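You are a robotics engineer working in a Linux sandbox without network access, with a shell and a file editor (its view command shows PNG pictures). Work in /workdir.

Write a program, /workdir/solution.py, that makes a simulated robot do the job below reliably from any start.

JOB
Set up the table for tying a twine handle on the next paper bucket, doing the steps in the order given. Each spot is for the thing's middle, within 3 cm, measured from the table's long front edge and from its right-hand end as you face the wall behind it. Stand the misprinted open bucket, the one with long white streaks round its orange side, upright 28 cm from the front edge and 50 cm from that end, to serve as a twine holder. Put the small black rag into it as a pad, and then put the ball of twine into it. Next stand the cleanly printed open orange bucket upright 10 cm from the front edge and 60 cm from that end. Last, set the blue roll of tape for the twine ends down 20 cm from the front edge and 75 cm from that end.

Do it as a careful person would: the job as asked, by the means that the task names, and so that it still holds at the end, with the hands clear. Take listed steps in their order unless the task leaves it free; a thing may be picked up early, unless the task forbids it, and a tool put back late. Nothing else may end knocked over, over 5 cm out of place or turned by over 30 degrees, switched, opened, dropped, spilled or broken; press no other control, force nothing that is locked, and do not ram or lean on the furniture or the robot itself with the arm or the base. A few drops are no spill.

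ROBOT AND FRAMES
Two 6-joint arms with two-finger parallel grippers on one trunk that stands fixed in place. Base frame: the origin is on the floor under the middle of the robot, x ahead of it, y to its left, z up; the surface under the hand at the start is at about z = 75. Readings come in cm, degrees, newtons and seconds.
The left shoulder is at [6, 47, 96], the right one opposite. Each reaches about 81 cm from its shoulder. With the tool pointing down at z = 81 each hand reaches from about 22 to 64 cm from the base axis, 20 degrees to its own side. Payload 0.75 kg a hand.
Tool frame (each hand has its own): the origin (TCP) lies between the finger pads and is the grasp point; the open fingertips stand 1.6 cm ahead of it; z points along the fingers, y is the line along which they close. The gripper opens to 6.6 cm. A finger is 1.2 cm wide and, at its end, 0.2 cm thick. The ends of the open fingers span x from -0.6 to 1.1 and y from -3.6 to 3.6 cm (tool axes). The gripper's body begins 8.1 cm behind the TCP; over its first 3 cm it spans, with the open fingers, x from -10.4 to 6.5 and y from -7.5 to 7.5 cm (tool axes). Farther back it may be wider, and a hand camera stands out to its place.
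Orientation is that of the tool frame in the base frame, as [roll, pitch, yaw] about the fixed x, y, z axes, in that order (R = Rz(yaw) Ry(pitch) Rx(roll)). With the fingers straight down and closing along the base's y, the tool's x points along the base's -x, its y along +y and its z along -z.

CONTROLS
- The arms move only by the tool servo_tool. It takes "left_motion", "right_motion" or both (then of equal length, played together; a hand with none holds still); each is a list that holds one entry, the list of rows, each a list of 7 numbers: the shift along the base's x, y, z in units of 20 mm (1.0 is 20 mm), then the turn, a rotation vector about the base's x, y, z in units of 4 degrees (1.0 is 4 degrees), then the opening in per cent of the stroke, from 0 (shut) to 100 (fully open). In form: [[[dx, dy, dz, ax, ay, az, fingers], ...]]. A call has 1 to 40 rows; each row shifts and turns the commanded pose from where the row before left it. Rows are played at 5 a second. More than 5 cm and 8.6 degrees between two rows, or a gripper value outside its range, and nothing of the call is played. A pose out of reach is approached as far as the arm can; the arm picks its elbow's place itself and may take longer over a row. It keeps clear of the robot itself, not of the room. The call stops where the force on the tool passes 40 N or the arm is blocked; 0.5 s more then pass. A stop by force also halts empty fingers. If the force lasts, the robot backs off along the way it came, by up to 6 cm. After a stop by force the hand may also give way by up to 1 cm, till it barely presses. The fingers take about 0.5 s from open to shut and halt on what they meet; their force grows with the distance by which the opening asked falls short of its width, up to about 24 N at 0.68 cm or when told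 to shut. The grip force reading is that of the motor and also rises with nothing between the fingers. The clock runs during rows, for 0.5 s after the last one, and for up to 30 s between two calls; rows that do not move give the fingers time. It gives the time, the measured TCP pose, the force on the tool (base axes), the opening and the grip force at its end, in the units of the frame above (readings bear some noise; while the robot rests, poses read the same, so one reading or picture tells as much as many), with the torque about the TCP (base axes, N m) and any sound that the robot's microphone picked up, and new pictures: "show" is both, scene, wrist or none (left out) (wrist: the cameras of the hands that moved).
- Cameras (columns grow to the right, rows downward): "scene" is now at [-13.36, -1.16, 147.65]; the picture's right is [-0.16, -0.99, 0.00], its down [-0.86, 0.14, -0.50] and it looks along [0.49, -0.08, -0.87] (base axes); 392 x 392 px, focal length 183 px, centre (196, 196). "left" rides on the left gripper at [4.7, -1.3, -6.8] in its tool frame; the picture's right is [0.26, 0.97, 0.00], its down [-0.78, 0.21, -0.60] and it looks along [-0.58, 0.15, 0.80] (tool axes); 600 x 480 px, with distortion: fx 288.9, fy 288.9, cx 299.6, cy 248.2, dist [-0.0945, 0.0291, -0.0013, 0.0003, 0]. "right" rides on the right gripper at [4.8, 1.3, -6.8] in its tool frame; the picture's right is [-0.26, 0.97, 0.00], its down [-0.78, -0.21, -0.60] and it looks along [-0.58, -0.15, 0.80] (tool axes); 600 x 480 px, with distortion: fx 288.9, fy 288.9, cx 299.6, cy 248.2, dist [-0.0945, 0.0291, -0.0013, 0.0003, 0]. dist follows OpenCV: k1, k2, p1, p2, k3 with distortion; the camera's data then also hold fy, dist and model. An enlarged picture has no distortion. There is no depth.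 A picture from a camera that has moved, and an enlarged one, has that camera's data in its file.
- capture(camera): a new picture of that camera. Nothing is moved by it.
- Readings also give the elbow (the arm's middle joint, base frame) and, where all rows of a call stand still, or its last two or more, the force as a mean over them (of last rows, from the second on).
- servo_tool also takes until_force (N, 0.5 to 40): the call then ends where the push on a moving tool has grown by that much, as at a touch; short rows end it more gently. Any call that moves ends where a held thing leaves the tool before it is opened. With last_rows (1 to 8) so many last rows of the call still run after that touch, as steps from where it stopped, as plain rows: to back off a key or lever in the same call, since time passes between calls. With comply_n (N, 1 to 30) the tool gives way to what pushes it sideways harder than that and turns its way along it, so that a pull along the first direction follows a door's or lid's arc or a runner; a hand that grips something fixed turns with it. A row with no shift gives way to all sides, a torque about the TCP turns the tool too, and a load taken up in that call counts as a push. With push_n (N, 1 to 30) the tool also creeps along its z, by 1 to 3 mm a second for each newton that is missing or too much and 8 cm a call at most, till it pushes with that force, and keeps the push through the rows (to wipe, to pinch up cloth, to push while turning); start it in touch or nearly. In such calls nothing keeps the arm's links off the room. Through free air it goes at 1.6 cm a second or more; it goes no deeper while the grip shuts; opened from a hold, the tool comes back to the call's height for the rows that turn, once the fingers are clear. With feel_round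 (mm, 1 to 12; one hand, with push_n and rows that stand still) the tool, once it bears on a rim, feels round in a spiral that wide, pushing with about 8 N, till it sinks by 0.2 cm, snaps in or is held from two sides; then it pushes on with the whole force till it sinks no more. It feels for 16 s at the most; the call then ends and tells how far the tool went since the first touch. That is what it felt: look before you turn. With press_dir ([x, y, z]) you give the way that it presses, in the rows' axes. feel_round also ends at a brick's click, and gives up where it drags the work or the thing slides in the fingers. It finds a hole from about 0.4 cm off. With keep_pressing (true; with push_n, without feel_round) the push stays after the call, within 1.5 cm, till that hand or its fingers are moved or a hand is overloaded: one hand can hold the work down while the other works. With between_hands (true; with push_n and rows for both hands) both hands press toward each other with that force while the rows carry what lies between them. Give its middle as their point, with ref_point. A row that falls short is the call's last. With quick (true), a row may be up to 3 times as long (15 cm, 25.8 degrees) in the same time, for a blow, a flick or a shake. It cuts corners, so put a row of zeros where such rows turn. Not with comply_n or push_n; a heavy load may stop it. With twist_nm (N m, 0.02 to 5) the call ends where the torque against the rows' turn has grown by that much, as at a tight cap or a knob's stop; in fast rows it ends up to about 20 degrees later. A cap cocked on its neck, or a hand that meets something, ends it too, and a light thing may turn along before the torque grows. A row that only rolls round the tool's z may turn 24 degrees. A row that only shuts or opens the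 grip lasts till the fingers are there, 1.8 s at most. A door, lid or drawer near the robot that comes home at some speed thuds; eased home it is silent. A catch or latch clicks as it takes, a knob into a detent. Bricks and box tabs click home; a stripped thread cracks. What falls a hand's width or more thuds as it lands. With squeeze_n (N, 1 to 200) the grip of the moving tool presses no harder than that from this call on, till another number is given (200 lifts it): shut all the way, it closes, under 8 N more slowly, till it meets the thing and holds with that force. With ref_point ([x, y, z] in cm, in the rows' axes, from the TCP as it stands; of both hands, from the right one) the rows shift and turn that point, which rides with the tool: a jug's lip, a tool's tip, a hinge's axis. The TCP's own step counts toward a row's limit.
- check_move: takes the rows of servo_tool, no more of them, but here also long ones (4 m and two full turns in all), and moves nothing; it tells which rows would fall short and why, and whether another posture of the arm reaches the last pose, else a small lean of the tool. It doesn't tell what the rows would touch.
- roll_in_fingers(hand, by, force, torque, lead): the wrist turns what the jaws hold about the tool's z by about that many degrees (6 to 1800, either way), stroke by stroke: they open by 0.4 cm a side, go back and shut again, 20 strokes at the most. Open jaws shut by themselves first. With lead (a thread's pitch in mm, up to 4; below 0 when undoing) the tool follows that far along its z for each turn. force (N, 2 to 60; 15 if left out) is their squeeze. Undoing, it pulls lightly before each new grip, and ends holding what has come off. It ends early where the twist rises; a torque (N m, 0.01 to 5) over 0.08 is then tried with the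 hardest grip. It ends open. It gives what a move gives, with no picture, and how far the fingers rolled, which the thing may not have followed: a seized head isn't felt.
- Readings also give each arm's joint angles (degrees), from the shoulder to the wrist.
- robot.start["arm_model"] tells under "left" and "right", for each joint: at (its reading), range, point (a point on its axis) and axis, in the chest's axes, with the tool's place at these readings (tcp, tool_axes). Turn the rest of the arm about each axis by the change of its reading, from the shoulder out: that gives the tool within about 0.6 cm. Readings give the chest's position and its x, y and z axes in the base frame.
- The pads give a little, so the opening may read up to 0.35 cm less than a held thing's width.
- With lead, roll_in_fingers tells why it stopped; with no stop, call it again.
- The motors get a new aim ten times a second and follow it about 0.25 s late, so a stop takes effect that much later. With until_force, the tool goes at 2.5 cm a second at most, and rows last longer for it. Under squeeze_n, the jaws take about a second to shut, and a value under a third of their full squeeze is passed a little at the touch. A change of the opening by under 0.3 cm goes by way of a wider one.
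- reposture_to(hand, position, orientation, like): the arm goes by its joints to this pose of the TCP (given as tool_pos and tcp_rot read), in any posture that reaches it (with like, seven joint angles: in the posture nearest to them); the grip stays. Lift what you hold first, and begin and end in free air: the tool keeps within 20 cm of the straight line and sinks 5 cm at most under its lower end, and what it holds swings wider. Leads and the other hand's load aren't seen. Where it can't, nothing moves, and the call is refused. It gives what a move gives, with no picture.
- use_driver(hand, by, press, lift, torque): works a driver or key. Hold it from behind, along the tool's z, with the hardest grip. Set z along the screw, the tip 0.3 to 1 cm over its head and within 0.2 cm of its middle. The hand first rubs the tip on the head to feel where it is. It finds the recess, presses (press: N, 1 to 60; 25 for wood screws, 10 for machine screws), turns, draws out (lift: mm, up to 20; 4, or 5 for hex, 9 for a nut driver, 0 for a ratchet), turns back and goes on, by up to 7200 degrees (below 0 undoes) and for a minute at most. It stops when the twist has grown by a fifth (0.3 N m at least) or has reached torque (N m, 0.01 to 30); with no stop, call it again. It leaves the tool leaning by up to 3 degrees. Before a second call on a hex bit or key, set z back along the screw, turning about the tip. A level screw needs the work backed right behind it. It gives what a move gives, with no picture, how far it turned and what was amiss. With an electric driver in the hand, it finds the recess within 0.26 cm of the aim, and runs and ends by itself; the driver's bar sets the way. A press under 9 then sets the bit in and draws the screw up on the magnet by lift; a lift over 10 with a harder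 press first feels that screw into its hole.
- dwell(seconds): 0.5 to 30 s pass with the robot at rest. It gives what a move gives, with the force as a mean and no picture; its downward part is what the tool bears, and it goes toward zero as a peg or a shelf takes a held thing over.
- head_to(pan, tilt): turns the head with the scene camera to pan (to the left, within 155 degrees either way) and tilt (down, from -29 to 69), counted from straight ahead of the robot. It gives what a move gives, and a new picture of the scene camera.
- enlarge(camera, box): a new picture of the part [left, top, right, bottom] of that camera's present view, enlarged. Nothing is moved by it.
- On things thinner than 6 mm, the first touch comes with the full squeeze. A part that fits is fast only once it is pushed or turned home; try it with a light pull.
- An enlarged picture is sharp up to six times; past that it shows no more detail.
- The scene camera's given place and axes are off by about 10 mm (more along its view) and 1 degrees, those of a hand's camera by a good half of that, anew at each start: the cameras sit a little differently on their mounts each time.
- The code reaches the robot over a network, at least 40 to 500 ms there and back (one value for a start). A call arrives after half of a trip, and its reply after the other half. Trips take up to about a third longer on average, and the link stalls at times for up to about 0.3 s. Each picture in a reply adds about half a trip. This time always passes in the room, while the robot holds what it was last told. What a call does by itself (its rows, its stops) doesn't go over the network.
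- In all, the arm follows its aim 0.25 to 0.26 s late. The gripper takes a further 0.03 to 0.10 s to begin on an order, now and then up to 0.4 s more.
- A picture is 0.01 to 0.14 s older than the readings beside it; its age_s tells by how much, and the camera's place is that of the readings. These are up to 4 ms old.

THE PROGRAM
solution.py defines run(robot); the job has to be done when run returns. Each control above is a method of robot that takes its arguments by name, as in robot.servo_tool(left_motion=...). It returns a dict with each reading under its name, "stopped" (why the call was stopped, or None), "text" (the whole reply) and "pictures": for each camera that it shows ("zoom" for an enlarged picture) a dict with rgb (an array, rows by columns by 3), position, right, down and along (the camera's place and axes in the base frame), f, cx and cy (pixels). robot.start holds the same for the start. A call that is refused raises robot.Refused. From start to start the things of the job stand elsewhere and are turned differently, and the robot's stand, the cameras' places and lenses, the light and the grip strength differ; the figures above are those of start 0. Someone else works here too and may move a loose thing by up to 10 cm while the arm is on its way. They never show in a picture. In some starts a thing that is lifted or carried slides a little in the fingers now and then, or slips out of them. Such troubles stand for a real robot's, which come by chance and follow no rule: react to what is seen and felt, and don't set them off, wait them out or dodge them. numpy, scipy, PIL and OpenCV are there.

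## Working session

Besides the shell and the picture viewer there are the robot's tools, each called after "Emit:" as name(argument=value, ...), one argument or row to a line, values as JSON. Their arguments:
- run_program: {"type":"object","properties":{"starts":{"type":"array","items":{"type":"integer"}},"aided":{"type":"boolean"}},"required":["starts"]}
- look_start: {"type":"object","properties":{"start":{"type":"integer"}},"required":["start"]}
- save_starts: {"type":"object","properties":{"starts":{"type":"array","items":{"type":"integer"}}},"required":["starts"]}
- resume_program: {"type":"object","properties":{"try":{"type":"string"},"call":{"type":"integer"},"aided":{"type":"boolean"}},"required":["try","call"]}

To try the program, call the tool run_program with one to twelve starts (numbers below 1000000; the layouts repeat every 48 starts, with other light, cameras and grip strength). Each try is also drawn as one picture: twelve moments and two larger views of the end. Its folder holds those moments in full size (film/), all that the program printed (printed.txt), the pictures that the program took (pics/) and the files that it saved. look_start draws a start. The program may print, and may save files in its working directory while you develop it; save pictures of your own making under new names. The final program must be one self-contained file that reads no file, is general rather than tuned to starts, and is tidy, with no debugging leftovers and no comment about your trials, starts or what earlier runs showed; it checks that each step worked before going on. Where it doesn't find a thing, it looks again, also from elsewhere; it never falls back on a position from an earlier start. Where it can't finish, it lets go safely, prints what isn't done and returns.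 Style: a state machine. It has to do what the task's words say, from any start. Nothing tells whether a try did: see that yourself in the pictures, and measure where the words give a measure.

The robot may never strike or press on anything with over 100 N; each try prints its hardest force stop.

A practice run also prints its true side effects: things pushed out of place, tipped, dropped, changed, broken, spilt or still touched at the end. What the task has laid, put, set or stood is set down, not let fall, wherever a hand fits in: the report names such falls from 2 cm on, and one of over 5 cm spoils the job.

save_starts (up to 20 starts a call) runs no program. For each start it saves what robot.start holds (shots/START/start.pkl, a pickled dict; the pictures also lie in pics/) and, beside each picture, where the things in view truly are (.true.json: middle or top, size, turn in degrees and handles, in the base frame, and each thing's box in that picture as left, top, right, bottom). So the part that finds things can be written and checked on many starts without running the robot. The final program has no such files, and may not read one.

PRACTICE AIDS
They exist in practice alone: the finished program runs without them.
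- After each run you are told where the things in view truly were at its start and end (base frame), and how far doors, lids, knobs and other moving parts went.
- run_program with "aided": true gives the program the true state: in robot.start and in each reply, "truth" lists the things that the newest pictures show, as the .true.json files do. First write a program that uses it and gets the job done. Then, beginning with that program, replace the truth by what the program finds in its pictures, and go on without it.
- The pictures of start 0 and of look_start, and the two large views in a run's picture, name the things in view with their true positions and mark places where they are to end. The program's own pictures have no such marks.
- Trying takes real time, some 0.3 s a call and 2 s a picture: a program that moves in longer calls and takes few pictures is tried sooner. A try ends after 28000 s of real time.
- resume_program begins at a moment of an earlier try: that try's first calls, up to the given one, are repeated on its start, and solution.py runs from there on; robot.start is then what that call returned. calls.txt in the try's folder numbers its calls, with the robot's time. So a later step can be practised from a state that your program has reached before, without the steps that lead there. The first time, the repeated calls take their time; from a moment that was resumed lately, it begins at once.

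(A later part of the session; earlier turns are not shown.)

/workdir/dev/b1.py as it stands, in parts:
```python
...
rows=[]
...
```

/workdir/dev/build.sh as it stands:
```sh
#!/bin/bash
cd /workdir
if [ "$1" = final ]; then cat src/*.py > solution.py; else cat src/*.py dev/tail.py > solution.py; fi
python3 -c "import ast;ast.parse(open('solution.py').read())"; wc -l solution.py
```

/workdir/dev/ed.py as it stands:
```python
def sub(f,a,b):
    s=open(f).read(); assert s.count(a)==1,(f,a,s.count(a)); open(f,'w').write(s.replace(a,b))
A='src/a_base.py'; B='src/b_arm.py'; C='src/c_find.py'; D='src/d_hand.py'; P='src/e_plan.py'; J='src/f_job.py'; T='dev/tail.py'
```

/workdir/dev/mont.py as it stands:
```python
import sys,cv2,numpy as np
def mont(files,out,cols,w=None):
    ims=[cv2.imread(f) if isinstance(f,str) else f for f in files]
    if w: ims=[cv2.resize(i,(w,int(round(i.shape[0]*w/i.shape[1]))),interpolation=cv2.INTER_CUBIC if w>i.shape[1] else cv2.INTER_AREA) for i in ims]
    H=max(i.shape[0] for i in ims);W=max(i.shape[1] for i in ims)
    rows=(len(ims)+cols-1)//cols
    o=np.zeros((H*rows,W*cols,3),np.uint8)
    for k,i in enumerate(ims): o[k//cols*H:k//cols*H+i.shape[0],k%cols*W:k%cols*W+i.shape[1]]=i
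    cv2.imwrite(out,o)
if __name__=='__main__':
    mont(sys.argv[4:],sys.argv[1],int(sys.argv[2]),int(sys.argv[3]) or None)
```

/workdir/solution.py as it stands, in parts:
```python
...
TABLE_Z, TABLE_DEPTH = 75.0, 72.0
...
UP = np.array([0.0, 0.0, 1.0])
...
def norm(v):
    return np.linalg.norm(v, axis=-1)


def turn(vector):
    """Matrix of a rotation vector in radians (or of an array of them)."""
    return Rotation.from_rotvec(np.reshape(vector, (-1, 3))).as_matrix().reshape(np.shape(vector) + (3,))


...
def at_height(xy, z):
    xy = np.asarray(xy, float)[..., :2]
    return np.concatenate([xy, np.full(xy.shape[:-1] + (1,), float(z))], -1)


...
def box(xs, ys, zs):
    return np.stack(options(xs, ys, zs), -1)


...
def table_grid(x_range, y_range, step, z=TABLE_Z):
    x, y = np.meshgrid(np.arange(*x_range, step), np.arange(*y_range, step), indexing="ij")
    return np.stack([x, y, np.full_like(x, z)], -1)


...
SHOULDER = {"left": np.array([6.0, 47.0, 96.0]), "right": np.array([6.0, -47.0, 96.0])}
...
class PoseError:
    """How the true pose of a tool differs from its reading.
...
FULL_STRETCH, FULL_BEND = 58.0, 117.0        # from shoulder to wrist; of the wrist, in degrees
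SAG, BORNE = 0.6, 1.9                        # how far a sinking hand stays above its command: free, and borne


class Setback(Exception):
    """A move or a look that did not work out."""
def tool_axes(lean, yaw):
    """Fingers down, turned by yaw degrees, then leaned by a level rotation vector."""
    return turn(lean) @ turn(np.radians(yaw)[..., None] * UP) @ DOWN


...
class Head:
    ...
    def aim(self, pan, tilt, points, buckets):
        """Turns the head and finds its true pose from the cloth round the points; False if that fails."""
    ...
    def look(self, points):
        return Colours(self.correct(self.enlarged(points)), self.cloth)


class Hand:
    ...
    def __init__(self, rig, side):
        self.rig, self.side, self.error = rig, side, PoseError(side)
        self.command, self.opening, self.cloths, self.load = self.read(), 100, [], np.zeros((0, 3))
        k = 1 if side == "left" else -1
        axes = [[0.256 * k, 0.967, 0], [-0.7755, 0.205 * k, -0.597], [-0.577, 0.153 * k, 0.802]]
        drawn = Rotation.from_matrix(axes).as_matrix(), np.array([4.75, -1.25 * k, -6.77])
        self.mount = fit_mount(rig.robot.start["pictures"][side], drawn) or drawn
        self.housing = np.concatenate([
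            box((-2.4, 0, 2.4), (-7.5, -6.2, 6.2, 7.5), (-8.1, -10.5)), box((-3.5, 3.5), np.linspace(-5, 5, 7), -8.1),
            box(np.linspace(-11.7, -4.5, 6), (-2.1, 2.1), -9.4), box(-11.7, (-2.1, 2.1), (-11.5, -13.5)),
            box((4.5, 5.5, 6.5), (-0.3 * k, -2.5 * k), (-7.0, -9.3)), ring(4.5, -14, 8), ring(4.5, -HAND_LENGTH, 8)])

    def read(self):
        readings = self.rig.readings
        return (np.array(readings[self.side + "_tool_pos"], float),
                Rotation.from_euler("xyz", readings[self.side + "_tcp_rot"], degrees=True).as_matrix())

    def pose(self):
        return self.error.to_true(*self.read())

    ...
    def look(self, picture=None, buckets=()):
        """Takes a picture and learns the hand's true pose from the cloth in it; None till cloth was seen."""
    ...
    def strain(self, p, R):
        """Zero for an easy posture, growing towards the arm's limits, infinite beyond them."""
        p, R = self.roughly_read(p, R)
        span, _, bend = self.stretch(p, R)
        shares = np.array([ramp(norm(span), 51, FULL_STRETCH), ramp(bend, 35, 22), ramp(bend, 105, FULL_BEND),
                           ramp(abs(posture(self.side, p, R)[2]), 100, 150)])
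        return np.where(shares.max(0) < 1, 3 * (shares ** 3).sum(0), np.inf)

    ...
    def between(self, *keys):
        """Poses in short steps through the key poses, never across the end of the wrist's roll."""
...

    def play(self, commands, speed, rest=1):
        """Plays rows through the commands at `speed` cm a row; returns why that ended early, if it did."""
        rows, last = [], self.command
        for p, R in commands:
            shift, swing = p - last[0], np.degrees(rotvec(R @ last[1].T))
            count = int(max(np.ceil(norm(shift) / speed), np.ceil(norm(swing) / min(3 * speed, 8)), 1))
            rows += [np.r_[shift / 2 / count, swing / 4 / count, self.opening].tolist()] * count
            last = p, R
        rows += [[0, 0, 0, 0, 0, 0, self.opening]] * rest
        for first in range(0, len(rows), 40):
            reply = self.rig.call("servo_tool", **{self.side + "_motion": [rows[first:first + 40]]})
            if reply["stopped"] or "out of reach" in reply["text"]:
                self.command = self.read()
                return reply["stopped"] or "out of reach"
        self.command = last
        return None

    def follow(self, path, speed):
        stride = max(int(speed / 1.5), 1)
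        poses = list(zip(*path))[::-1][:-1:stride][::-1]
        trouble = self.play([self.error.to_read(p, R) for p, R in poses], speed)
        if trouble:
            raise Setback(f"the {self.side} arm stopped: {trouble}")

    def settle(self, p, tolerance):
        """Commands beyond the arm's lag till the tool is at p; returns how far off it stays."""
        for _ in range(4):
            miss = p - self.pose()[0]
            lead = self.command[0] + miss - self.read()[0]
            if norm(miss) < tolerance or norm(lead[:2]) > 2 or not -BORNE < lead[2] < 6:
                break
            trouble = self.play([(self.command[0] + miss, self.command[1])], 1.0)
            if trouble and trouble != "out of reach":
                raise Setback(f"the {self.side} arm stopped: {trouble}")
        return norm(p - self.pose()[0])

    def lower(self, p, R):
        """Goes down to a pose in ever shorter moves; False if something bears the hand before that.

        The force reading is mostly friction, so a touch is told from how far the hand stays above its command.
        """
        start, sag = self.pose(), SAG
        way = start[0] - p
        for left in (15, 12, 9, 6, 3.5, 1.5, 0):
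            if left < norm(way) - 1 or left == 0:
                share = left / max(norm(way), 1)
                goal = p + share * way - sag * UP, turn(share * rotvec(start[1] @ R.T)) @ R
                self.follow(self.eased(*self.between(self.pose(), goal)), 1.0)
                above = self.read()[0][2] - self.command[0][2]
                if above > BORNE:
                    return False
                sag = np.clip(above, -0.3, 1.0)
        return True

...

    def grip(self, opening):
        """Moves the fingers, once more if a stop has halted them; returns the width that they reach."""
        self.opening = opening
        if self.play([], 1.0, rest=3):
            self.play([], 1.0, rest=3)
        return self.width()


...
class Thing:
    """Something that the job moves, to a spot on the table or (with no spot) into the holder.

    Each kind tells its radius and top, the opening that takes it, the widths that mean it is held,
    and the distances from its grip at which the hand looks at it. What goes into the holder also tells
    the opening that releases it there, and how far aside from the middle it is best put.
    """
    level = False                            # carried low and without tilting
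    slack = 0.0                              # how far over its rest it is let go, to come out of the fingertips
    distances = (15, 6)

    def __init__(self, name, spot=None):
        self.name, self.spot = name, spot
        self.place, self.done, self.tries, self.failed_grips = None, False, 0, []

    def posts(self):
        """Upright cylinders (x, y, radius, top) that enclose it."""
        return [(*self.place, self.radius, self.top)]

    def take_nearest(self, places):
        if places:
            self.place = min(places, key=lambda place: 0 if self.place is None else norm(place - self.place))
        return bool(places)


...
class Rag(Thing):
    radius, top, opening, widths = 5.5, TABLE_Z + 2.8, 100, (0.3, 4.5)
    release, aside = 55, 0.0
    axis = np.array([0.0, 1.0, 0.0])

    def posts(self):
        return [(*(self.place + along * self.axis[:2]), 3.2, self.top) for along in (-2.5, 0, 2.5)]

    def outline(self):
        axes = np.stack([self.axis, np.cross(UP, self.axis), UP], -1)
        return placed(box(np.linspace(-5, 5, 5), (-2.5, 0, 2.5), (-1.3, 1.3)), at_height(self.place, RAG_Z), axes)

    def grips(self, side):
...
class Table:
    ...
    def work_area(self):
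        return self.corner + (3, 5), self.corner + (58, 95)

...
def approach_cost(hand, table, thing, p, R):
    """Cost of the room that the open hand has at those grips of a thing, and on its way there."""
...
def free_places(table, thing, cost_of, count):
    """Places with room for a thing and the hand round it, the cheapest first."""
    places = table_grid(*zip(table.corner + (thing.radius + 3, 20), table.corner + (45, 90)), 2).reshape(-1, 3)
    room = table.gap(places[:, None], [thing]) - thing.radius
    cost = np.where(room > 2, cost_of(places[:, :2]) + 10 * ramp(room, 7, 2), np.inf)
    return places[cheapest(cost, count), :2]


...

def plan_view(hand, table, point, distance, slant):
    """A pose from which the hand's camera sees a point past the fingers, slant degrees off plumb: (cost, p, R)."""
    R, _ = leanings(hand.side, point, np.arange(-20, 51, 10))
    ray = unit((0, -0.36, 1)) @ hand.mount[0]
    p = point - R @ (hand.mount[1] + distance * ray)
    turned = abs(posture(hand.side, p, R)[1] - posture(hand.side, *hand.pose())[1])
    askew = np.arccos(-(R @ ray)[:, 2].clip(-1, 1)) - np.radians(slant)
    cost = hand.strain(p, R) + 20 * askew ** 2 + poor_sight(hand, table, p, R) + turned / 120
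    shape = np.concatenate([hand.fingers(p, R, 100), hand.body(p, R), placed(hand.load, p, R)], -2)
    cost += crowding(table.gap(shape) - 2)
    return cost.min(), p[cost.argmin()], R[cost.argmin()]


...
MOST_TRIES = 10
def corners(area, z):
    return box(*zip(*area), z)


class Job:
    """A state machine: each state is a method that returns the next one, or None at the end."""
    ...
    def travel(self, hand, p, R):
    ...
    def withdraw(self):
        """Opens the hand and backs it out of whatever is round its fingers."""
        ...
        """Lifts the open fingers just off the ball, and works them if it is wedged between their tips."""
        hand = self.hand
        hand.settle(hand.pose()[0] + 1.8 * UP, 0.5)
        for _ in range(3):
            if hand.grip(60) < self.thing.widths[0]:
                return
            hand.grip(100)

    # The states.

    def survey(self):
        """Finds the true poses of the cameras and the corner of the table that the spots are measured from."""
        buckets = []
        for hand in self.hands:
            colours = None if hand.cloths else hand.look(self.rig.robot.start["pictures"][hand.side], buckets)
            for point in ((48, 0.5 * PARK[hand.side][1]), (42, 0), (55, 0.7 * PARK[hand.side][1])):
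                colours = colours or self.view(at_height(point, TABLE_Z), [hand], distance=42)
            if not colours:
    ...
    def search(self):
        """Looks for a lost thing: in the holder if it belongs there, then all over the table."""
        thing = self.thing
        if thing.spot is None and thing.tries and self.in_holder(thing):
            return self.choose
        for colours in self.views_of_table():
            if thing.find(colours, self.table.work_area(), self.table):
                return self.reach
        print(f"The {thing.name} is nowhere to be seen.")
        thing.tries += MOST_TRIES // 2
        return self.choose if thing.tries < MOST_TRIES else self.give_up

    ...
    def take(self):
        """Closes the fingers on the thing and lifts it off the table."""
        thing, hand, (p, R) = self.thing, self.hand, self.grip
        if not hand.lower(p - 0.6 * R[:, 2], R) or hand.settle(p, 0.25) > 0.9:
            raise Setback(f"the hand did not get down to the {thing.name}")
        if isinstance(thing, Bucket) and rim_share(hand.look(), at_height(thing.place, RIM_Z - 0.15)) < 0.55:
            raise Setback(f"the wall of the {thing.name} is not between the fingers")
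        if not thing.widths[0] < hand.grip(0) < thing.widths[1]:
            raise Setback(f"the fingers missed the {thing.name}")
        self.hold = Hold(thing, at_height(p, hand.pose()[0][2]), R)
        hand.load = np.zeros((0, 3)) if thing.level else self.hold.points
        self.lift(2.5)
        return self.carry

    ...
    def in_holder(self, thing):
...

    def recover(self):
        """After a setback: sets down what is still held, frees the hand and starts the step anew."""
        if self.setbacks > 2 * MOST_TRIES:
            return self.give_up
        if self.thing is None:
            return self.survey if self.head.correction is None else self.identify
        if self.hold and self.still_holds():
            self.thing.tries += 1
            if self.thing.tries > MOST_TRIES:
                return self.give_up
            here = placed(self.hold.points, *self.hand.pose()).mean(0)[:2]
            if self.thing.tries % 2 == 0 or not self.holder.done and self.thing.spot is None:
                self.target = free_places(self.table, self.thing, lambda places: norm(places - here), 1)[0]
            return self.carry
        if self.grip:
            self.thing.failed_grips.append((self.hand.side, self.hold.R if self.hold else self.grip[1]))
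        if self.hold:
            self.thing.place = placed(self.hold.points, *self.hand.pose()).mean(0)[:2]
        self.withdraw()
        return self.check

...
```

```bash
cd /workdir && cat > dev/e1.py <<'E'
exec(open('dev/ed.py').read())
sub(D,'''SAG, BORNE = 0.6, 1.9                        # how far a sinking hand stays above its command: free, and borne
''','''SAG, BORNE = 0.6, 1.3                        # how far a sinking hand stays above its command; how much more if borne
FULL_SQUEEZE = 200
''')
sub(D,'''        self.rig, self.side, self.error = rig, side, PoseError(side)
''','''        self.rig, self.side, self.error, self.sag = rig, side, PoseError(side), SAG
''')
sub(D,'def play(self, commands, speed, rest=1):','def play(self, commands, speed, rest=1, **settings):')
sub(D,'''[rows[first:first + 40]]})''','''[rows[first:first + 40]]}, **settings)''')
sub(D,'not -BORNE < lead[2] < 6:','not -self.sag - BORNE < lead[2] < 6:')
sub(D,'start, sag = self.pose(), SAG','start, sag = self.pose(), self.sag')
sub(D,'''                if above > BORNE:
                    return False
                sag = np.clip(above, -0.3, 1.0)
''','''                if above > self.sag + BORNE:
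                    return False
                if left > 3:
                    self.sag = np.clip(above, SAG, min(self.sag + 0.6, 3 * SAG))
                sag = np.clip(above, -0.3, self.sag + 0.4)
''')
sub(D,'''    def grip(self, opening):''','''    def grip(self, opening, squeeze=FULL_SQUEEZE):''')
sub(D,'''        if self.play([], 1.0, rest=3):
''','''        if self.play([], 1.0, rest=3, squeeze_n=squeeze):
''')
sub(P,'''    distances = (15, 6)

    def __init__''','''    distances, squeeze = (15, 6), FULL_SQUEEZE

    def __init__''')
sub(P,'''    release, aside = 55, 0.0
''','''    release, aside = 55, 0.0
    squeeze = 8                              # harder, the fingertips may dig in and catch
''')
sub(P,'''def plan_view(''','''def plan_pinning(hand, table, thing, tilt):
    """A pose with room round it in which the hand, tilted sideways by that much, has one fingertip on the table."""
    places = free_places(table, thing, lambda places: abs(norm(places - SHOULDER[hand.side][:2]) - 50) / 3, 15)
    axes = tool_axes(np.zeros(3), np.arange(0, 360, 15)) @ turn(np.radians((tilt, 0, 0)))
    p, R = np.repeat(at_height(places, TABLE_Z + 2.3), len(axes), 0), np.tile(axes, (len(places), 1, 1))
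    cost = hand.strain(p, R) + approach_cost(hand, table, thing, p, R)
    if not np.isfinite(cost).any():
        raise Setback(f"there is no room to strip the {thing.name} off the finger")
    return p[cost.argmin()], R[cost.argmin()]


def plan_view(''')
sub(J,'hand.grip(0) < thing.widths[1]','hand.grip(0, thing.squeeze) < thing.widths[1]')
sub(J,'''        thing = self.thing
        if thing.place is None:
            if thing.spot is None:
                self.in_holder(thing)
''','''        thing = self.thing
        if isinstance(thing, Rag) and self.snagged():
            return self.strip
        if thing.place is None:
            if thing.spot is None:
                self.in_holder(thing)
''')
sub(J,'''    # The states.
''','''    def snagged(self):
        """Whether the rag still hangs from the fingers, which then do not shut."""
        caught = self.hand.grip(0, self.thing.squeeze) > 0.2
        self.hand.grip(30 if caught else 70)
        return caught

    # The states.
''')
sub(J,'''    def recover(self):''','''    def strip(self):
        """Frees a fingertip that has caught in the rag: the other one pins it to the table while the two part."""
        thing, hand = self.thing, self.hand
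        print(f"The {thing.name} hangs from a finger.")
        thing.tries += 1
        if thing.tries > MOST_TRIES:
            return self.give_up
        thing.place, hand.load = None, box((-4, 4), (-4, 4), (0, 10))
        p, R = plan_pinning(hand, self.table, thing, 40 * (-1) ** thing.tries)
        self.travel(hand, p - 15 * R[:, 2], R)
        hand.follow(hand.between(hand.pose(), (p - 1.2 * UP, R)), 1.0)
        thing.place = p[:2]
        self.withdraw()
        return self.check

    def recover(self):''')
E
python3 dev/e1.py && grep -n "hand.grip\|\.grip(" src/*.py && cat > dev/xr4.py <<'E'


def _survey(self):
    r = self.hands[0]; r.command = r.command[0] + 3.14 * UP, r.command[1]; r.opening = 55
    self.hands[1].opening = 70
    self.table.corner = np.array([19.8, -47.8]); t = self.table
    for th, p in zip(t.things, ((48.0, 2.3), None, (49.4, 18.8), (28.8, 23.9), (45.5, 31.6))): th.place = None if p is None else np.array(p)
    t.stacks = [t.corner + [16.9, 106.1]]
    g = table_grid((8, 32), (4, 36), 3).reshape(-1, 3)[:, :2]; t.heap = t.corner + g[(((g - [19, 20]) / [12, 16]) ** 2).sum(1) < 1]
    for h in self.hands: h.look()
    assert self.head.aim(5, 50, corners(t.work_area(), TABLE_Z), [self.clean.place])
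    self.holder.done = True; self.thing = t.things[1]; self.thing.tries = __TRIES__; self.hand = r
    return self.check
Job.survey = _survey
_ch = Job.choose
def _choose(self):
    r = _ch(self)
    return None if self.thing is self.table.things[2] else r
Job.choose = _choose
_run = run
def run(robot):
    robot.start['pictures'] = {s: robot.capture(camera=s)['pictures'][s] for s in ('left', 'right')}
    global fit_mount
    fit_mount = lambda a, b: None
    _run(robot)
E
dev/build.sh; sed 's/__TRIES__/1/' dev/xr4.py >> solution.py; grep END runs/026_start71/dev.txt
```

```text
src/f_job.py:112:        hand.grip(thing.release if inside else thing.opening)
src/f_job.py:128:            if hand.grip(60) < self.thing.widths[0]:
src/f_job.py:130:            hand.grip(100)
src/f_job.py:134:        caught = self.hand.grip(0, self.thing.squeeze) > 0.2
src/f_job.py:135:        self.hand.grip(30 if caught else 70)
src/f_job.py:252:        if not thing.widths[0] < hand.grip(0, thing.squeeze) < thing.widths[1]:
1721 solution.py
141 END [ 19.9 -47.6] [array([37.5, 58.5])] 77
```

Emit:
resume_program(
  try="026_start71",
  call=55,
  aided=true,
)

```text
start 71: the program ran to its end; ended at 366 s after 90 calls; force stops 0; side effects: rag is still touched; picture: runs/032_start71/film.png
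truly, at the start (base frame, cm): misprinted bucket middle [33.6, 3.0, 82.2], turned 7.0 degrees; work table middle [56.4, 71.4, 37.5], turned -90.0 degrees; rag middle [60.3, -23.0, 76.3], its own corners [[58.6, -18.7, 76.4], [61.0, -28.3, 76.4], [60.5, -27.7, 75.3], [58.1, -18.0, 75.3]], 33% lying open; ball of twine middle [49.8, 18.3, 78.6], turned -157.0 degrees; blank bucket middle [29.1, 23.4, 82.2], turned 89.0 degrees; masking tape middle [45.9, 31.1, 76.2], turned 103.0 degrees; twine length middle [34.3, -20.1, 77.3]; twine length middle [35.1, -11.6, 75.1]; twine length middle [33.2, -19.3, 76.7]; twine length middle [38.3, -16.6, 76.8]; twine length middle [33.3, -19.5, 76.6]; twine length middle [33.4, -19.6, 76.5]; twine length middle [33.3, -19.6, 76.4]; twine length middle [38.3, -14.2, 75.8]; twine length middle [37.6, -18.6, 76.8]; twine length middle [37.4, -18.9, 76.7]
truly, at the end (base frame, cm): misprinted bucket middle [48.2, 2.0, 82.2], turned 7.0 degrees; work table middle [56.4, 71.4, 37.5], turned -90.0 degrees; rag middle [30.7, -38.2, 101.4], its own corners [[28.1, -38.2, 95.6], [36.7, -38.7, 100.9], [37.4, -37.8, 99.9], [28.8, -37.1, 94.5]], 21% lying open; ball of twine middle [49.8, 18.3, 78.6], turned -157.0 degrees; blank bucket middle [29.1, 23.4, 82.2], turned 89.0 degrees; masking tape middle [45.9, 31.1, 76.2], turned 103.0 degrees; finished bucket middle [37.0, 57.9, 96.1], turned 60.0 degrees; finished bucket middle [37.0, 57.9, 95.2], turned 50.0 degrees; finished bucket middle [37.0, 57.9, 94.3], turned 70.0 degrees; finished bucket middle [37.0, 57.9, 93.5], turned 40.0 degrees; finished bucket middle [37.0, 57.9, 92.6], turned 80.0 degrees; finished bucket middle [37.0, 57.9, 91.7], turned 60.0 degrees; twine length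 middle [37.6, -35.1, 77.1]; twine length middle [39.7, -37.0, 77.1]; finished bucket middle [37.0, 57.9, 90.8], turned 30.0 degrees; twine length middle [39.0, -37.6, 76.5]
The rag hangs from a finger.
The rag hangs from a finger.
The rag hangs from a finger.
The rag hangs from a finger.
The rag hangs from a finger.
The rag hangs from a finger.
The rag hangs from a finger.
The rag hangs from a finger.
The rag hangs from a finger.
The rag hangs from a finger.
Not done: the rag is not in its place.
Not done: the ball of twine is not in its place.
Not done: the clean bucket is not in its place.
Not done: the tape is not in its place.
```

```bash
cd /workdir; grep -v "find \(ball\|tape\|mis\|clean\)\|MOVED" runs/032*/dev.txt | cut -c1-170 | head -120
```

```text
1   look r innov[-0.01 -0.   -0.02] [-2.5   0.93  1.86]
2   look l innov[ 0.34 -0.14  0.15] [-0.5  -0.09 -5.97]
4 STATE check rag {'at': 4, 'centre': [49.4, 0.8, 86.6], 'corners': [[55.4, -1.3, 86.9], [54.9, 0.3, 84.6], [44.7, 2.8, 84.9], [43.8, -1.3, 86.1]]}
5   r p[48.69  1.47 94.26] ln26 yw-0 lag[ 0.07  0.1  -2.61] F[20.3, 23.9, 1.7] w0.46 t99.4 HELD[ 1.07 -1.96  6.78] z87.2 tlNone {'squeeze_n': 8} 
6   r p[48.71  1.4  94.31] ln26 yw-0 lag[ 0.09  0.04 -2.56] F[0.2, 1.6, -7.2] w1.96 t100.8  {'squeeze_n': 200} 
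7   r p[48.82  1.59 95.26] ln29 yw-0 lag[ 0.09  0.16 -2.74] F[18.4, 20.1, 0.1] w1.96 t103.2   
8   r p[48.73  1.47 97.61] ln28 yw-0 lag[ 0.12  0.25 -3.13] F[1.0, 2.2, -8.8] w1.96 t104.6   
9   r p[ 55.01 -25.07  89.41] ln36 yw76 lag[0.11 0.2  0.72] F[1.2, 1.8, 5.5] w1.96 t109.2   
10   r p[ 64.59 -27.14  78.02] ln37 yw76 lag[0.39 0.61 2.05] F[-13.8, -4.1, 17.6] w1.89 t114.5   
10    before release {'at': 10, 'centre': [63.1, -26.2, 75.9], 'corners': [[67.0, -24.7, 76.1], [61.4, -19.6, 75.7], [55.0, -27.4, 75.3], [64.9, -31.5, 75.9]]}
11   r p[ 65.17 -27.31  78.7 ] ln38 yw76 lag[0.97 0.44 2.73] F[-6.5, -1.9, 16.4] w5.24 t120.5  {'squeeze_n': 200} 
12   r p[ 61.61 -26.75  86.63] ln32 yw78 lag[-0.01 -0.07 -2.12] F[17.1, 8.2, -8.1] w6.6 t123.3   
13   r p[ 61.38 -26.81  88.42] ln32 yw78 lag[-0.32 -0.12 -2.49] F[0.8, -0.2, -9.4] w6.6 t124.8   
13 STATE check rag {'at': 13, 'centre': [64.6, -27.1, 83.1], 'corners': [[67.1, -21.3, 83.8], [66.3, -21.1, 81.8], [61.8, -32.4, 82.3], [65.2, -33.0, 82.3]]}
14   r p[ 61.55 -26.67  88.88] ln32 yw78 lag[-0.15  0.02 -2.03] F[14.5, 7.3, 0.1] w0.44 t130.0 HELD[-0.46  2.26  6.41] z82.3 tlNone {'squeeze_n': 8} 
15   r p[ 61.56 -26.68  88.93] ln33 yw78 lag[-0.14  0.01 -1.98] F[9.4, 3.4, -5.4] w2.02 t131.4  {'squeeze_n': 200} 
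16   r p[ 61.27 -26.45  91.44] ln27 yw79 lag[-0.23  0.17 -2.56] F[1.8, 0.9, -9.6] w2.02 t133.8   
17   r p[ 61.67 -26.55  93.93] ln26 yw79 lag[-0.1   0.28 -2.63] F[1.8, 0.6, -9.1] w2.02 t135.3   
18   r p[ 57.69 -35.85  89.54] ln43 yw-31 lag[0.18 0.24 0.74] F[2.2, -0.5, 6.5] w2.02 t140.3   
19   r p[ 62.86 -27.65  77.81] ln44 yw-31 lag[0.5  0.07 1.66] F[-14.8, -3.0, 13.5] w1.84 t145.5   
19    before release {'at': 19, 'centre': [62.4, -28.2, 76.0], 'corners': [[68.4, -25.6, 76.6], [58.6, -23.8, 75.3], [57.5, -33.4, 75.6], [67.5, -32.5, 75.3]]}
20   r p[ 63.4  -26.67  79.3 ] ln46 yw-31 lag[1.05 1.05 3.16] F[1.6, 4.0, 16.4] w6.3 t146.9  {'squeeze_n': 200} 
21   r p[ 61.13 -29.67  87.08] ln47 yw-33 lag[-0.03  0.19 -1.78] F[16.9, 2.8, -8.6] w6.55 t149.8   
22   r p[ 60.81 -30.    88.38] ln46 yw-33 lag[-0.3   0.15 -2.17] F[2.8, 1.1, -9.1] w6.55 t151.0   
22 STATE check rag {'at': 22, 'centre': [60.4, -30.3, 80.2], 'corners': [[66.1, -32.9, 78.1], [57.3, -25.6, 79.4], [54.4, -28.6, 80.7], [66.1, -33.5, 79.4]]}
23   r p[ 60.91 -30.1   88.71] ln46 yw-33 lag[-0.2   0.06 -1.83] F[0.2, 1.4, -2.4] w0.46 t156.2 HELD[ 0.09 -2.99  5.87] z82.5 tlNone {'squeeze_n': 8} 
24   r p[ 60.93 -30.06  88.79] ln47 yw-33 lag[-0.18  0.09 -1.75] F[3.6, 1.2, -7.3] w1.96 t157.4  {'squeeze_n': 200} 
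25   r p[ 60.79 -29.88  91.82] ln48 yw-36 lag[-0.18  0.11 -2.23] F[-0.2, 0.4, -9.5] w1.96 t159.7   
26   r p[ 60.98 -29.92  93.94] ln47 yw-36 lag[-0.11  0.3  -2.25] F[1.2, 0.9, -8.6] w1.96 t161.1   
27   r p[ 55.2  -25.14  89.44] ln36 yw76 lag[0.3  0.13 0.75] F[1.5, 1.4, 5.5] w1.96 t166.4   
28   r p[ 64.41 -27.29  77.74] ln37 yw76 lag[0.21 0.46 1.77] F[-15.1, -4.5, 14.6] w1.91 t171.7   
28    before release {'at': 28, 'centre': [62.9, -26.7, 75.7], 'corners': [[69.0, -25.7, 76.5], [61.6, -19.2, 75.5], [54.5, -26.5, 75.3], [62.5, -33.5, 76.1]]}
29   r p[ 65.03 -27.4   78.54] ln38 yw76 lag[0.83 0.35 2.57] F[-6.1, -2.0, 18.4] w4.71 t177.7  {'squeeze_n': 200} 
30   r p[ 61.41 -26.75  86.69] ln32 yw77 lag[-0.05 -0.01 -2.05] F[15.3, 7.0, -7.0] w6.6 t180.5   
31   r p[ 61.25 -26.86  88.42] ln32 yw78 lag[-0.32 -0.07 -2.43] F[2.1, -0.8, -8.8] w6.6 t182.0   
31 STATE check rag {'at': 31, 'centre': [64.4, -27.3, 83.0], 'corners': [[67.6, -21.8, 83.3], [67.1, -21.2, 81.7], [61.1, -31.9, 82.1], [64.2, -33.6, 82.7]]}
32   r p[ 61.35 -26.74  88.89] ln32 yw78 lag[-0.22  0.05 -1.96] F[2.1, 0.5, -0.5] w0.41 t187.0 HELD[-0.15  2.34  6.33] z82.3 tlNone {'squeeze_n': 8} 
33   r p[ 61.38 -26.76  88.94] ln32 yw78 lag[-0.19  0.04 -1.91] F[11.4, 5.0, 0.8] w2.02 t188.6  {'squeeze_n': 200} 
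34   r p[ 61.07 -26.47  91.49] ln27 yw79 lag[-0.26  0.22 -2.52] F[1.2, 0.8, -8.8] w2.02 t190.9   
35   r p[ 61.52 -26.65  93.95] ln26 yw79 lag[-0.09  0.31 -2.57] F[1.2, 0.6, -9.1] w2.02 t192.3   
36   r p[ 57.66 -35.8   89.69] ln43 yw-31 lag[0.15 0.29 0.89] F[2.6, -1.4, 6.6] w2.02 t197.4   
37   r p[ 62.83 -27.65  78.14] ln44 yw-32 lag[0.47 0.06 1.99] F[-14.0, -4.9, 15.9] w1.91 t202.6   
37    before release {'at': 37, 'centre': [62.2, -28.5, 76.1], 'corners': [[68.9, -27.6, 76.0], [59.4, -23.9, 75.3], [56.1, -32.2, 76.4], [66.2, -33.6, 75.3]]}
38   r p[ 63.43 -26.62  79.6 ] ln46 yw-32 lag[1.07 1.09 3.45] F[-2.6, 2.8, 18.5] w6.35 t204.7  {'squeeze_n': 200} 
39   r p[ 61.09 -29.44  87.06] ln48 yw-34 lag[-0.12  0.31 -1.8 ] F[16.8, 3.0, -9.2] w6.6 t207.5   
40   r p[ 60.86 -29.89  88.27] ln47 yw-34 lag[-0.38  0.26 -2.29] F[0.7, 0.3, -8.8] w6.6 t208.7   
40 STATE check rag {'at': 40, 'centre': [60.3, -30.2, 80.1], 'corners': [[66.0, -33.6, 78.1], [58.5, -25.6, 78.1], [54.0, -29.1, 80.6], [66.0, -33.6, 78.1]]}
41   r p[ 61.05 -29.96  88.78] ln48 yw-34 lag[-0.19  0.19 -1.78] F[7.5, 2.4, -1.3] w0.46 t213.9 HELD[ 0.62 -3.12  5.57] z82.7 tlNone {'squeeze_n': 8} 
42   r p[ 61.06 -29.95  88.82] ln48 yw-34 lag[-0.18  0.19 -1.74] F[9.3, 0.8, -6.5] w1.96 t215.4  {'squeeze_n': 200} 
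43   r p[ 60.99 -29.9   91.81] ln48 yw-36 lag[-0.12 -0.01 -2.23] F[1.8, 0.0, -9.8] w1.96 t217.8   
44   r p[ 61.13 -29.9   93.94] ln48 yw-36 lag[-0.02  0.09 -2.25] F[2.0, 1.2, -9.9] w1.96 t219.2   
45   r p[ 55.13 -25.1   89.47] ln36 yw76 lag[0.23 0.17 0.78] F[0.7, 1.1, 5.9] w1.96 t224.4   
46   r p[ 64.44 -27.15  77.73] ln37 yw76 lag[0.24 0.6  1.76] F[-13.8, -5.9, 14.0] w1.89 t229.7   
46    before release {'at': 46, 'centre': [63.1, -26.4, 75.7], 'corners': [[69.2, -26.0, 76.5], [62.7, -18.7, 75.5], [54.8, -25.2, 75.3], [62.4, -33.3, 75.7]]}
47   r p[ 65.05 -27.29  78.49] ln38 yw76 lag[0.84 0.47 2.52] F[-0.9, -0.4, 16.6] w4.6 t235.7  {'squeeze_n': 200} 
48   r p[ 61.42 -26.59  86.78] ln33 yw77 lag[-0.03  0.04 -1.96] F[17.8, 7.7, -7.5] w6.58 t238.6   
49   r p[ 61.2  -26.6   88.31] ln32 yw78 lag[-0.32  0.14 -2.45] F[1.4, 0.9, -8.7] w6.58 t240.0   
49 STATE check rag {'at': 49, 'centre': [64.3, -27.0, 82.9], 'corners': [[68.0, -22.1, 82.9], [67.6, -21.3, 81.6], [60.5, -30.7, 81.5], [63.7, -33.4, 82.7]]}
50   r p[ 61.29 -26.53  88.73] ln32 yw78 lag[-0.23  0.2  -2.02] F[11.8, 6.2, 0.3] w0.46 t245.5 HELD[-0.09  2.31  6.4 ] z82.1 tlNone {'squeeze_n': 8} 
51   r p[ 61.29 -26.54  88.78] ln32 yw78 lag[-0.23  0.19 -1.97] F[12.1, 6.0, -5.6] w1.96 t247.0  {'squeeze_n': 200} 
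52   r p[ 60.98 -26.19  91.56] ln26 yw79 lag[-0.25  0.29 -2.44] F[0.5, 1.0, -9.5] w1.96 t249.3   
53   r p[ 61.46 -26.46  93.96] ln26 yw79 lag[-0.06  0.36 -2.48] F[0.7, 1.6, -9.3] w1.96 t250.7   
54   r p[ 57.64 -35.69  89.63] ln43 yw-31 lag[0.13 0.4  0.82] F[1.1, -0.2, 6.4] w1.96 t255.7   
55   r p[ 62.88 -27.49  78.2 ] ln44 yw-31 lag[0.52 0.23 2.05] F[-14.8, -4.0, 15.9] w1.84 t261.0   
55    before release {'at': 55, 'centre': [62.5, -28.4, 76.1], 'corners': [[69.1, -28.0, 76.8], [60.2, -23.8, 75.3], [56.3, -32.0, 76.3], [66.4, -33.4, 75.3]]}
56   r p[ 63.4  -26.48  79.67] ln46 yw-32 lag[1.05 1.23 3.52] F[-2.1, 4.1, 18.0] w6.33 t262.4  {'squeeze_n': 200} 
57   r p[ 61.08 -29.16  87.12] ln47 yw-34 lag[-0.13  0.43 -1.74] F[18.4, 2.1, -8.3] w6.6 t265.2   
58   r p[ 60.81 -29.71  88.33] ln47 yw-34 lag[-0.45  0.4  -2.18] F[0.7, 1.4, -10.4] w6.6 t266.5   
58 STATE check rag {'at': 58, 'centre': [60.4, -30.1, 80.1], 'corners': [[65.9, -34.0, 78.3], [59.1, -25.4, 78.0], [54.2, -28.6, 80.4], [65.9, -34.0, 78.3]]}
59   r p[ 61.08 -29.76  88.79] ln48 yw-34 lag[-0.18  0.35 -1.72] F[10.5, 2.4, -0.9] w0.44 t271.7 HELD[ 0.55 -3.02  5.54] z82.8 tlNone {'squeeze_n': 8} 
60   r p[ 61.08 -29.77  88.83] ln48 yw-34 lag[-0.18  0.34 -1.68] F[9.6, 0.3, -5.8] w1.96 t273.0  {'squeeze_n': 200} 
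61   r p[ 60.9  -29.57  91.82] ln48 yw-37 lag[-0.23  0.13 -2.23] F[1.3, 0.3, -9.3] w1.96 t275.4   
62   r p[ 61.15 -29.6   93.96] ln48 yw-36 lag[-0.13  0.35 -2.22] F[1.1, 1.8, -9.7] w1.96 t276.8   
63   r p[ 55.08 -24.99  89.53] ln36 yw76 lag[0.18 0.28 0.84] F[1.9, 1.1, 6.6] w1.93 t282.1   
64   r p[ 64.34 -27.19  77.74] ln37 yw76 lag[0.13 0.56 1.76] F[-13.7, -5.8, 13.5] w1.89 t287.7   
64    before release {'at': 64, 'centre': [62.8, -26.4, 75.7], 'corners': [[69.0, -25.9, 76.2], [62.2, -18.6, 75.5], [54.5, -25.4, 75.3], [62.1, -33.4, 75.7]]}
65   r p[ 64.93 -27.33  78.43] ln38 yw76 lag[0.72 0.42 2.46] F[-2.6, 0.2, 13.9] w4.42 t293.7  {'squeeze_n': 200} 
66   r p[ 61.38 -26.58  86.88] ln32 yw77 lag[ 0.05  0.09 -1.87] F[19.1, 9.3, -6.4] w6.55 t296.6   
67   r p[ 60.93 -26.7   88.31] ln32 yw78 lag[-0.4   0.14 -2.36] F[-0.2, 1.2, -9.1] w6.55 t297.8   
67 STATE check rag {'at': 67, 'centre': [64.3, -27.1, 82.9], 'corners': [[67.7, -21.4, 81.8], [67.7, -21.4, 81.8], [60.7, -31.5, 81.9], [63.5, -33.5, 82.6]]}
68   r p[ 61.12 -26.67  88.87] ln32 yw78 lag[-0.21  0.17 -1.79] F[13.5, 7.8, -0.6] w0.46 t302.8 HELD[0.07 2.41 6.37] z82.2 tlNone {'squeeze_n': 8} 
69   r p[ 61.13 -26.68  88.91] ln32 yw78 lag[-0.2   0.16 -1.75] F[13.5, 7.0, -3.7] w1.96 t304.2  {'squeeze_n': 200} 
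70   r p[ 60.89 -26.38  91.59] ln26 yw79 lag[-0.19  0.23 -2.42] F[0.3, 0.6, -9.9] w1.96 t306.5   
71   r p[ 61.22 -26.57  94.  ] ln26 yw79 lag[-0.08  0.32 -2.42] F[0.5, 0.4, -8.9] w1.96 t307.9   
72   r p[ 57.61 -35.74  89.66] ln43 yw-31 lag[0.1  0.35 0.86] F[0.4, -0.3, 4.4] w1.96 t312.9   
73   r p[ 62.77 -27.66  78.17] ln44 yw-32 lag[0.4  0.05 2.01] F[-13.7, -5.3, 16.1] w1.86 t318.2   
73    before release {'at': 73, 'centre': [62.2, -28.4, 76.1], 'corners': [[69.0, -27.7, 76.4], [59.9, -23.7, 75.3], [55.9, -32.0, 76.4], [66.0, -33.6, 75.3]]}
74   r p[ 63.39 -26.6   79.65] ln46 yw-32 lag[1.04 1.12 3.5 ] F[-1.4, 3.5, 17.4] w6.3 t319.8  {'squeeze_n': 200} 
75   r p[ 61.02 -29.31  87.19] ln47 yw-34 lag[-0.18  0.39 -1.66] F[17.2, 3.0, -8.8] w6.55 t322.6   
76   r p[ 60.82 -29.9   88.21] ln47 yw-34 lag[-0.48  0.27 -2.23] F[0.8, 1.6, -9.8] w6.55 t323.8   
76 STATE check rag {'at': 76, 'centre': [60.3, -30.2, 80.0], 'corners': [[66.0, -33.8, 78.1], [58.8, -25.6, 78.0], [54.0, -29.9, 80.0], [66.0, -33.8, 78.1]]}
77   r p[ 61.03 -29.95  88.76] ln47 yw-34 lag[-0.26  0.23 -1.67] F[3.1, 0.2, -0.8] w0.46 t329.6 HELD[ 0.58 -3.05  5.59] z82.7 tlNone {'squeeze_n': 8} 
78   r p[ 61.11 -29.88  88.89] ln47 yw-34 lag[-0.19  0.29 -1.55] F[17.4, 1.4, -5.5] w1.96 t331.0  {'squeeze_n': 200} 
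79   r p[ 61.01 -29.76  91.93] ln48 yw-37 lag[-0.15  0.05 -2.12] F[4.2, 1.7, -9.9] w1.96 t332.9   
80   r p[ 61.05 -29.75  93.91] ln48 yw-36 lag[-0.18  0.22 -2.17] F[0.1, 0.7, -9.0] w1.96 t334.3   
81   r p[ 54.98 -25.2   89.52] ln36 yw76 lag[0.08 0.07 0.83] F[0.1, 1.3, 5.7] w1.96 t339.5   
82   r p[ 64.32 -27.37  77.74] ln37 yw76 lag[0.11 0.38 1.76] F[-14.6, -5.6, 13.2] w1.91 t345.2   
82    before release {'at': 82, 'centre': [62.8, -26.7, 75.7], 'corners': [[69.0, -26.0, 76.4], [61.9, -18.8, 75.5], [54.4, -25.7, 75.3], [62.4, -33.7, 75.9]]}
83   r p[ 64.84 -27.51  78.46] ln38 yw76 lag[0.63 0.25 2.49] F[-5.4, -3.3, 13.9] w4.39 t351.2  {'squeeze_n': 200} 
84   r p[ 61.11 -26.92  86.93] ln33 yw77 lag[-0.14 -0.06 -1.82] F[17.9, 6.8, -6.8] w6.6 t354.1   
85   r p[ 60.99 -26.87  88.25] ln32 yw78 lag[-0.45 -0.02 -2.36] F[0.7, 0.5, -9.7] w6.6 t355.3   
85 STATE check rag {'at': 85, 'centre': [64.3, -27.4, 82.8], 'corners': [[67.5, -21.5, 81.6], [67.5, -21.5, 81.6], [60.8, -31.8, 81.9], [63.6, -33.7, 82.6]]}
86   r p[ 61.05 -26.85  88.71] ln32 yw77 lag[-0.39 -0.   -1.9 ] F[3.7, 2.0, 0.1] w0.41 t360.3 HELD[-0.04  2.34  6.35] z82.1 tlNone {'squeeze_n': 8} 
87   r p[ 61.08 -26.82  88.8 ] ln32 yw77 lag[-0.36  0.03 -1.81] F[4.9, 2.1, 0.1] w2.0 t361.7  {'squeeze_n': 200} 
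87 STATE give_up rag {'at': 87, 'centre': [62.6, -26.9, 82.1], 'corners': [[66.0, -21.1, 80.9], [66.0, -21.1, 80.9], [59.0, -31.2, 81.2], [61.8, -33.3, 82.0]]}
88   r p[ 30.46 -37.59 108.32] ln3 yw0 lag[0.46 0.4  0.35] F[10.2, 4.6, 0.8] w2.0 t365.7   
88 END [ 19.8 -47.8] [array([36.7, 58.3])] 66
```

```bash
cd /workdir && cat > solution.py <<'E'
import numpy as np
def run(robot):
    robot.capture(camera='right')
    robot.enlarge(camera='right', box=[200, 130, 370, 300])
    for o in (55, 100):
        r = robot.servo_tool(right_motion=[[[0, 0, 0, 0, 0, 0, o]] * 4])
        print(r['right_tool_pos'], [t['centre'] for t in r['truth'] if t['name'] == 'rag'])
E
```

```text
(no output)
```

Emit:
resume_program(
  try="026_start71",
  call=43,
  aided=true,
)

```text
start 71: the program ran to its end; ended at 73 s after 4 calls; force stops 0; side effects: none; picture: runs/033_start71/film.png
truly, at the start (base frame, cm): misprinted bucket middle [33.6, 3.0, 82.2], turned 7.0 degrees; work table middle [56.4, 71.4, 37.5], turned -90.0 degrees; rag middle [60.3, -23.0, 76.3], its own corners [[58.6, -18.7, 76.4], [61.0, -28.3, 76.4], [60.5, -27.7, 75.3], [58.1, -18.0, 75.3]], 33% lying open; ball of twine middle [49.8, 18.3, 78.6], turned -157.0 degrees; blank bucket middle [29.1, 23.4, 82.2], turned 89.0 degrees; masking tape middle [45.9, 31.1, 76.2], turned 103.0 degrees; twine length middle [34.3, -20.1, 77.3]; twine length middle [35.1, -11.6, 75.1]; twine length middle [33.2, -19.3, 76.7]; twine length middle [38.3, -16.6, 76.8]; twine length middle [33.3, -19.5, 76.6]; twine length middle [33.4, -19.6, 76.5]; twine length middle [33.3, -19.6, 76.4]; twine length middle [38.3, -14.2, 75.8]; twine length middle [37.6, -18.6, 76.8]; twine length middle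 [37.4, -18.9, 76.7]
truly, at the end (base frame, cm): misprinted bucket middle [48.1, 1.9, 82.2], turned 7.0 degrees; work table middle [56.4, 71.4, 37.5], turned -90.0 degrees; rag middle [60.6, -22.5, 75.9], its own corners [[55.8, -20.1, 75.5], [62.4, -27.6, 75.5], [64.2, -27.6, 75.5], [55.8, -22.0, 75.2]], 52% lying open; ball of twine middle [49.8, 18.3, 78.6], turned -157.0 degrees; blank bucket middle [29.1, 23.4, 82.2], turned 89.0 degrees; masking tape middle [45.9, 31.1, 76.2], turned 103.0 degrees; finished bucket middle [37.0, 57.9, 96.1], turned 60.0 degrees; finished bucket middle [37.0, 57.9, 95.2], turned 50.0 degrees; finished bucket middle [37.0, 57.9, 94.3], turned 70.0 degrees; twine length middle [46.1, -32.4, 77.2]; finished bucket middle [37.0, 57.9, 93.5], turned 40.0 degrees; twine length middle [45.8, -32.8, 77.3]; twine length middle [48.9, -36.5, 76.8]; twine length middle [48.6, -18.8, 76.5]; twine length middle [48.7, -36.3, 76.7]; twine length middle [49.4, -34.0, 75.7]
[60.15, -27.06, 104.64] [[60.6, -22.5, 75.9]]
[60.21, -27.05, 104.58] [[60.6, -22.5, 75.9]]
```

Emit:
resume_program(
  try="026_start71",
  call=44,
  aided=true,
)

```text
start 71: the program ran to its end; ended at 80 s after 4 calls; force stops 0; side effects: rag is still touched; picture: runs/034_start71/film.png
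truly, at the start (base frame, cm): misprinted bucket middle [33.6, 3.0, 82.2], turned 7.0 degrees; work table middle [56.4, 71.4, 37.5], turned -90.0 degrees; rag middle [60.3, -23.0, 76.3], its own corners [[58.6, -18.7, 76.4], [61.0, -28.3, 76.4], [60.5, -27.7, 75.3], [58.1, -18.0, 75.3]], 33% lying open; ball of twine middle [49.8, 18.3, 78.6], turned -157.0 degrees; blank bucket middle [29.1, 23.4, 82.2], turned 89.0 degrees; masking tape middle [45.9, 31.1, 76.2], turned 103.0 degrees; twine length middle [34.3, -20.1, 77.3]; twine length middle [35.1, -11.6, 75.1]; twine length middle [33.2, -19.3, 76.7]; twine length middle [38.3, -16.6, 76.8]; twine length middle [33.3, -19.5, 76.6]; twine length middle [33.4, -19.6, 76.5]; twine length middle [33.3, -19.6, 76.4]; twine length middle [38.3, -14.2, 75.8]; twine length middle [37.6, -18.6, 76.8]; twine length middle [37.4, -18.9, 76.7]
truly, at the end (base frame, cm): misprinted bucket middle [48.1, 1.9, 82.2], turned 7.0 degrees; work table middle [56.4, 71.4, 37.5], turned -90.0 degrees; rag middle [50.4, -0.4, 93.3], its own corners [[48.0, 1.2, 89.0], [52.4, -0.8, 97.9], [55.7, -3.3, 92.2], [49.1, 1.1, 86.1]], 21% lying open; ball of twine middle [49.8, 18.3, 78.6], turned -157.0 degrees; blank bucket middle [29.1, 23.4, 82.2], turned 89.0 degrees; masking tape middle [45.9, 31.1, 76.2], turned 103.0 degrees; finished bucket middle [37.0, 57.9, 96.1], turned 60.0 degrees; finished bucket middle [37.0, 57.9, 95.2], turned 50.0 degrees; twine length middle [46.8, -16.5, 76.3]; finished bucket middle [37.0, 57.9, 94.3], turned 70.0 degrees; finished bucket middle [37.0, 57.9, 93.5], turned 40.0 degrees; finished bucket middle [37.0, 57.9, 92.6], turned 80.0 degrees; twine length middle [35.1, -11.6, 75.1]; finished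 bucket middle [37.0, 57.9, 91.7], turned 60.0 degrees; finished bucket middle [37.0, 57.9, 90.8], turned 30.0 degrees; finished bucket middle [37.0, 57.9, 90.0], turned 70.0 degrees
[49.15, 1.7, 101.15] [[50.3, 1.4, 94.0]]
[49.15, 1.71, 101.13] [[50.4, -0.3, 93.3]]
```

```bash
cd /workdir && python3 - <<'E'
import sys,glob,cv2,numpy as np
sys.path.insert(0,'dev')
from mont import mont
fs=[f for d in ('033','034') for f in sorted(glob.glob(f'runs/{d}_start71/pics/*.png')) if '000_' not in f]
ims=[np.clip((cv2.imread(f)/255.)**0.5*290,0,255).astype(np.uint8) for f in fs]
mont(ims,'dev/m1.png',2,560)
E
for d in runs/018* runs/02[016]*; do echo -n "${d:5} "; sed -n '/STATE take rag/,/before release/p' $d/dev.txt | grep HELD | sed 's/.* w\([0-9.]*\) .*HELD\[\(.*\)\].*/\1 \2/' | awk '{a[NR]=$0} END{print a[1], " | ", a[NR]}'; done
```

```text
018_start1 1.06 1.52 0.11 1.9   |  1.01  2.52 -1.76  2.43
018_start12 0.9  2.31 -0.67  3.01  |  0.76 1.5  0.8  3.24
018_start2 0.92  2.75 -1.02  2.71  |  0.88  2.95 -0.13  3.17
018_start4 1.07 1.26 0.76 1.59  |  1.0  1.99 -2.06  2.29
018_start5 0.92 3.1  0.25 2.22  |  0.88 1.93 0.88 2.52
018_start6 0.8 -2.04 -0.78  2.12  |  0.77 -2.31  0.16  2.71
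020_start10 1.05  2.79 -0.32  2.73  |  0.97  2.4  -0.56  3.03
020_start11 1.07  2.81 -0.41  2.34  |  0.96  2.57 -0.57  2.26
020_start13 1.04  1.84 -0.54  1.93  |  0.92  2.22 -1.28  2.41
020_start7 1.12  2.53 -0.29  2.2   |  0.92  2.11 -0.37  2.29
020_start8 1.08 -2.18 -0.64  1.99  |  0.86 -1.79  0.46  2.86
020_start9 1.08  2.39 -0.11  2.61  |  0.98  2.23 -0.9   2.91
021_start10 1.15  2.77 -0.39  2.66  |  1.06  2.23 -0.71  3.04
021_start14 1.1  2.68 -0.36  2.37  |  1.03  2.48 -0.28  2.36
021_start15 1.05  3.26 -0.45  2.93  |  0.98 2.74 0.19 3.22
021_start16 0.89 -2.25 -0.03  1.91  |  0.86 -2.15  0.03  1.65
021_start21 1.05  2.1  -0.3   1.99  |  0.94  2.14 -0.81  2.22
021_start25 0.97  1.75 -0.58  2.13  |  0.93  2.13 -0.73  2.31
026_start65 1.0  2.61 -0.29  2.4   |  0.92  2.43 -0.86  2.55
026_start66 0.99  2.52 -0.21  2.43  |  0.93  2.39 -0.57  2.76
026_start67 0.96 -1.95 -0.88  1.82  |  0.77 -2.07  0.34  2.51
026_start68 0.93  2.61 -0.95  2.65  |  0.9  2.58 -0.51  3.01
026_start70 1.01  2.53 -0.3   2.4   |  0.93  2.09 -0.38  2.59
026_start71 1.06  2.48 -0.42  2.48  |  0.99  2.27 -1.31  2.85
026_start72 1.04  2.44 -0.23  2.5   |  0.93  2.36 -0.92  2.76
026_start73 0.41 3.2  0.71 3.51  |  0.41  2.79 -0.31  5.19
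```

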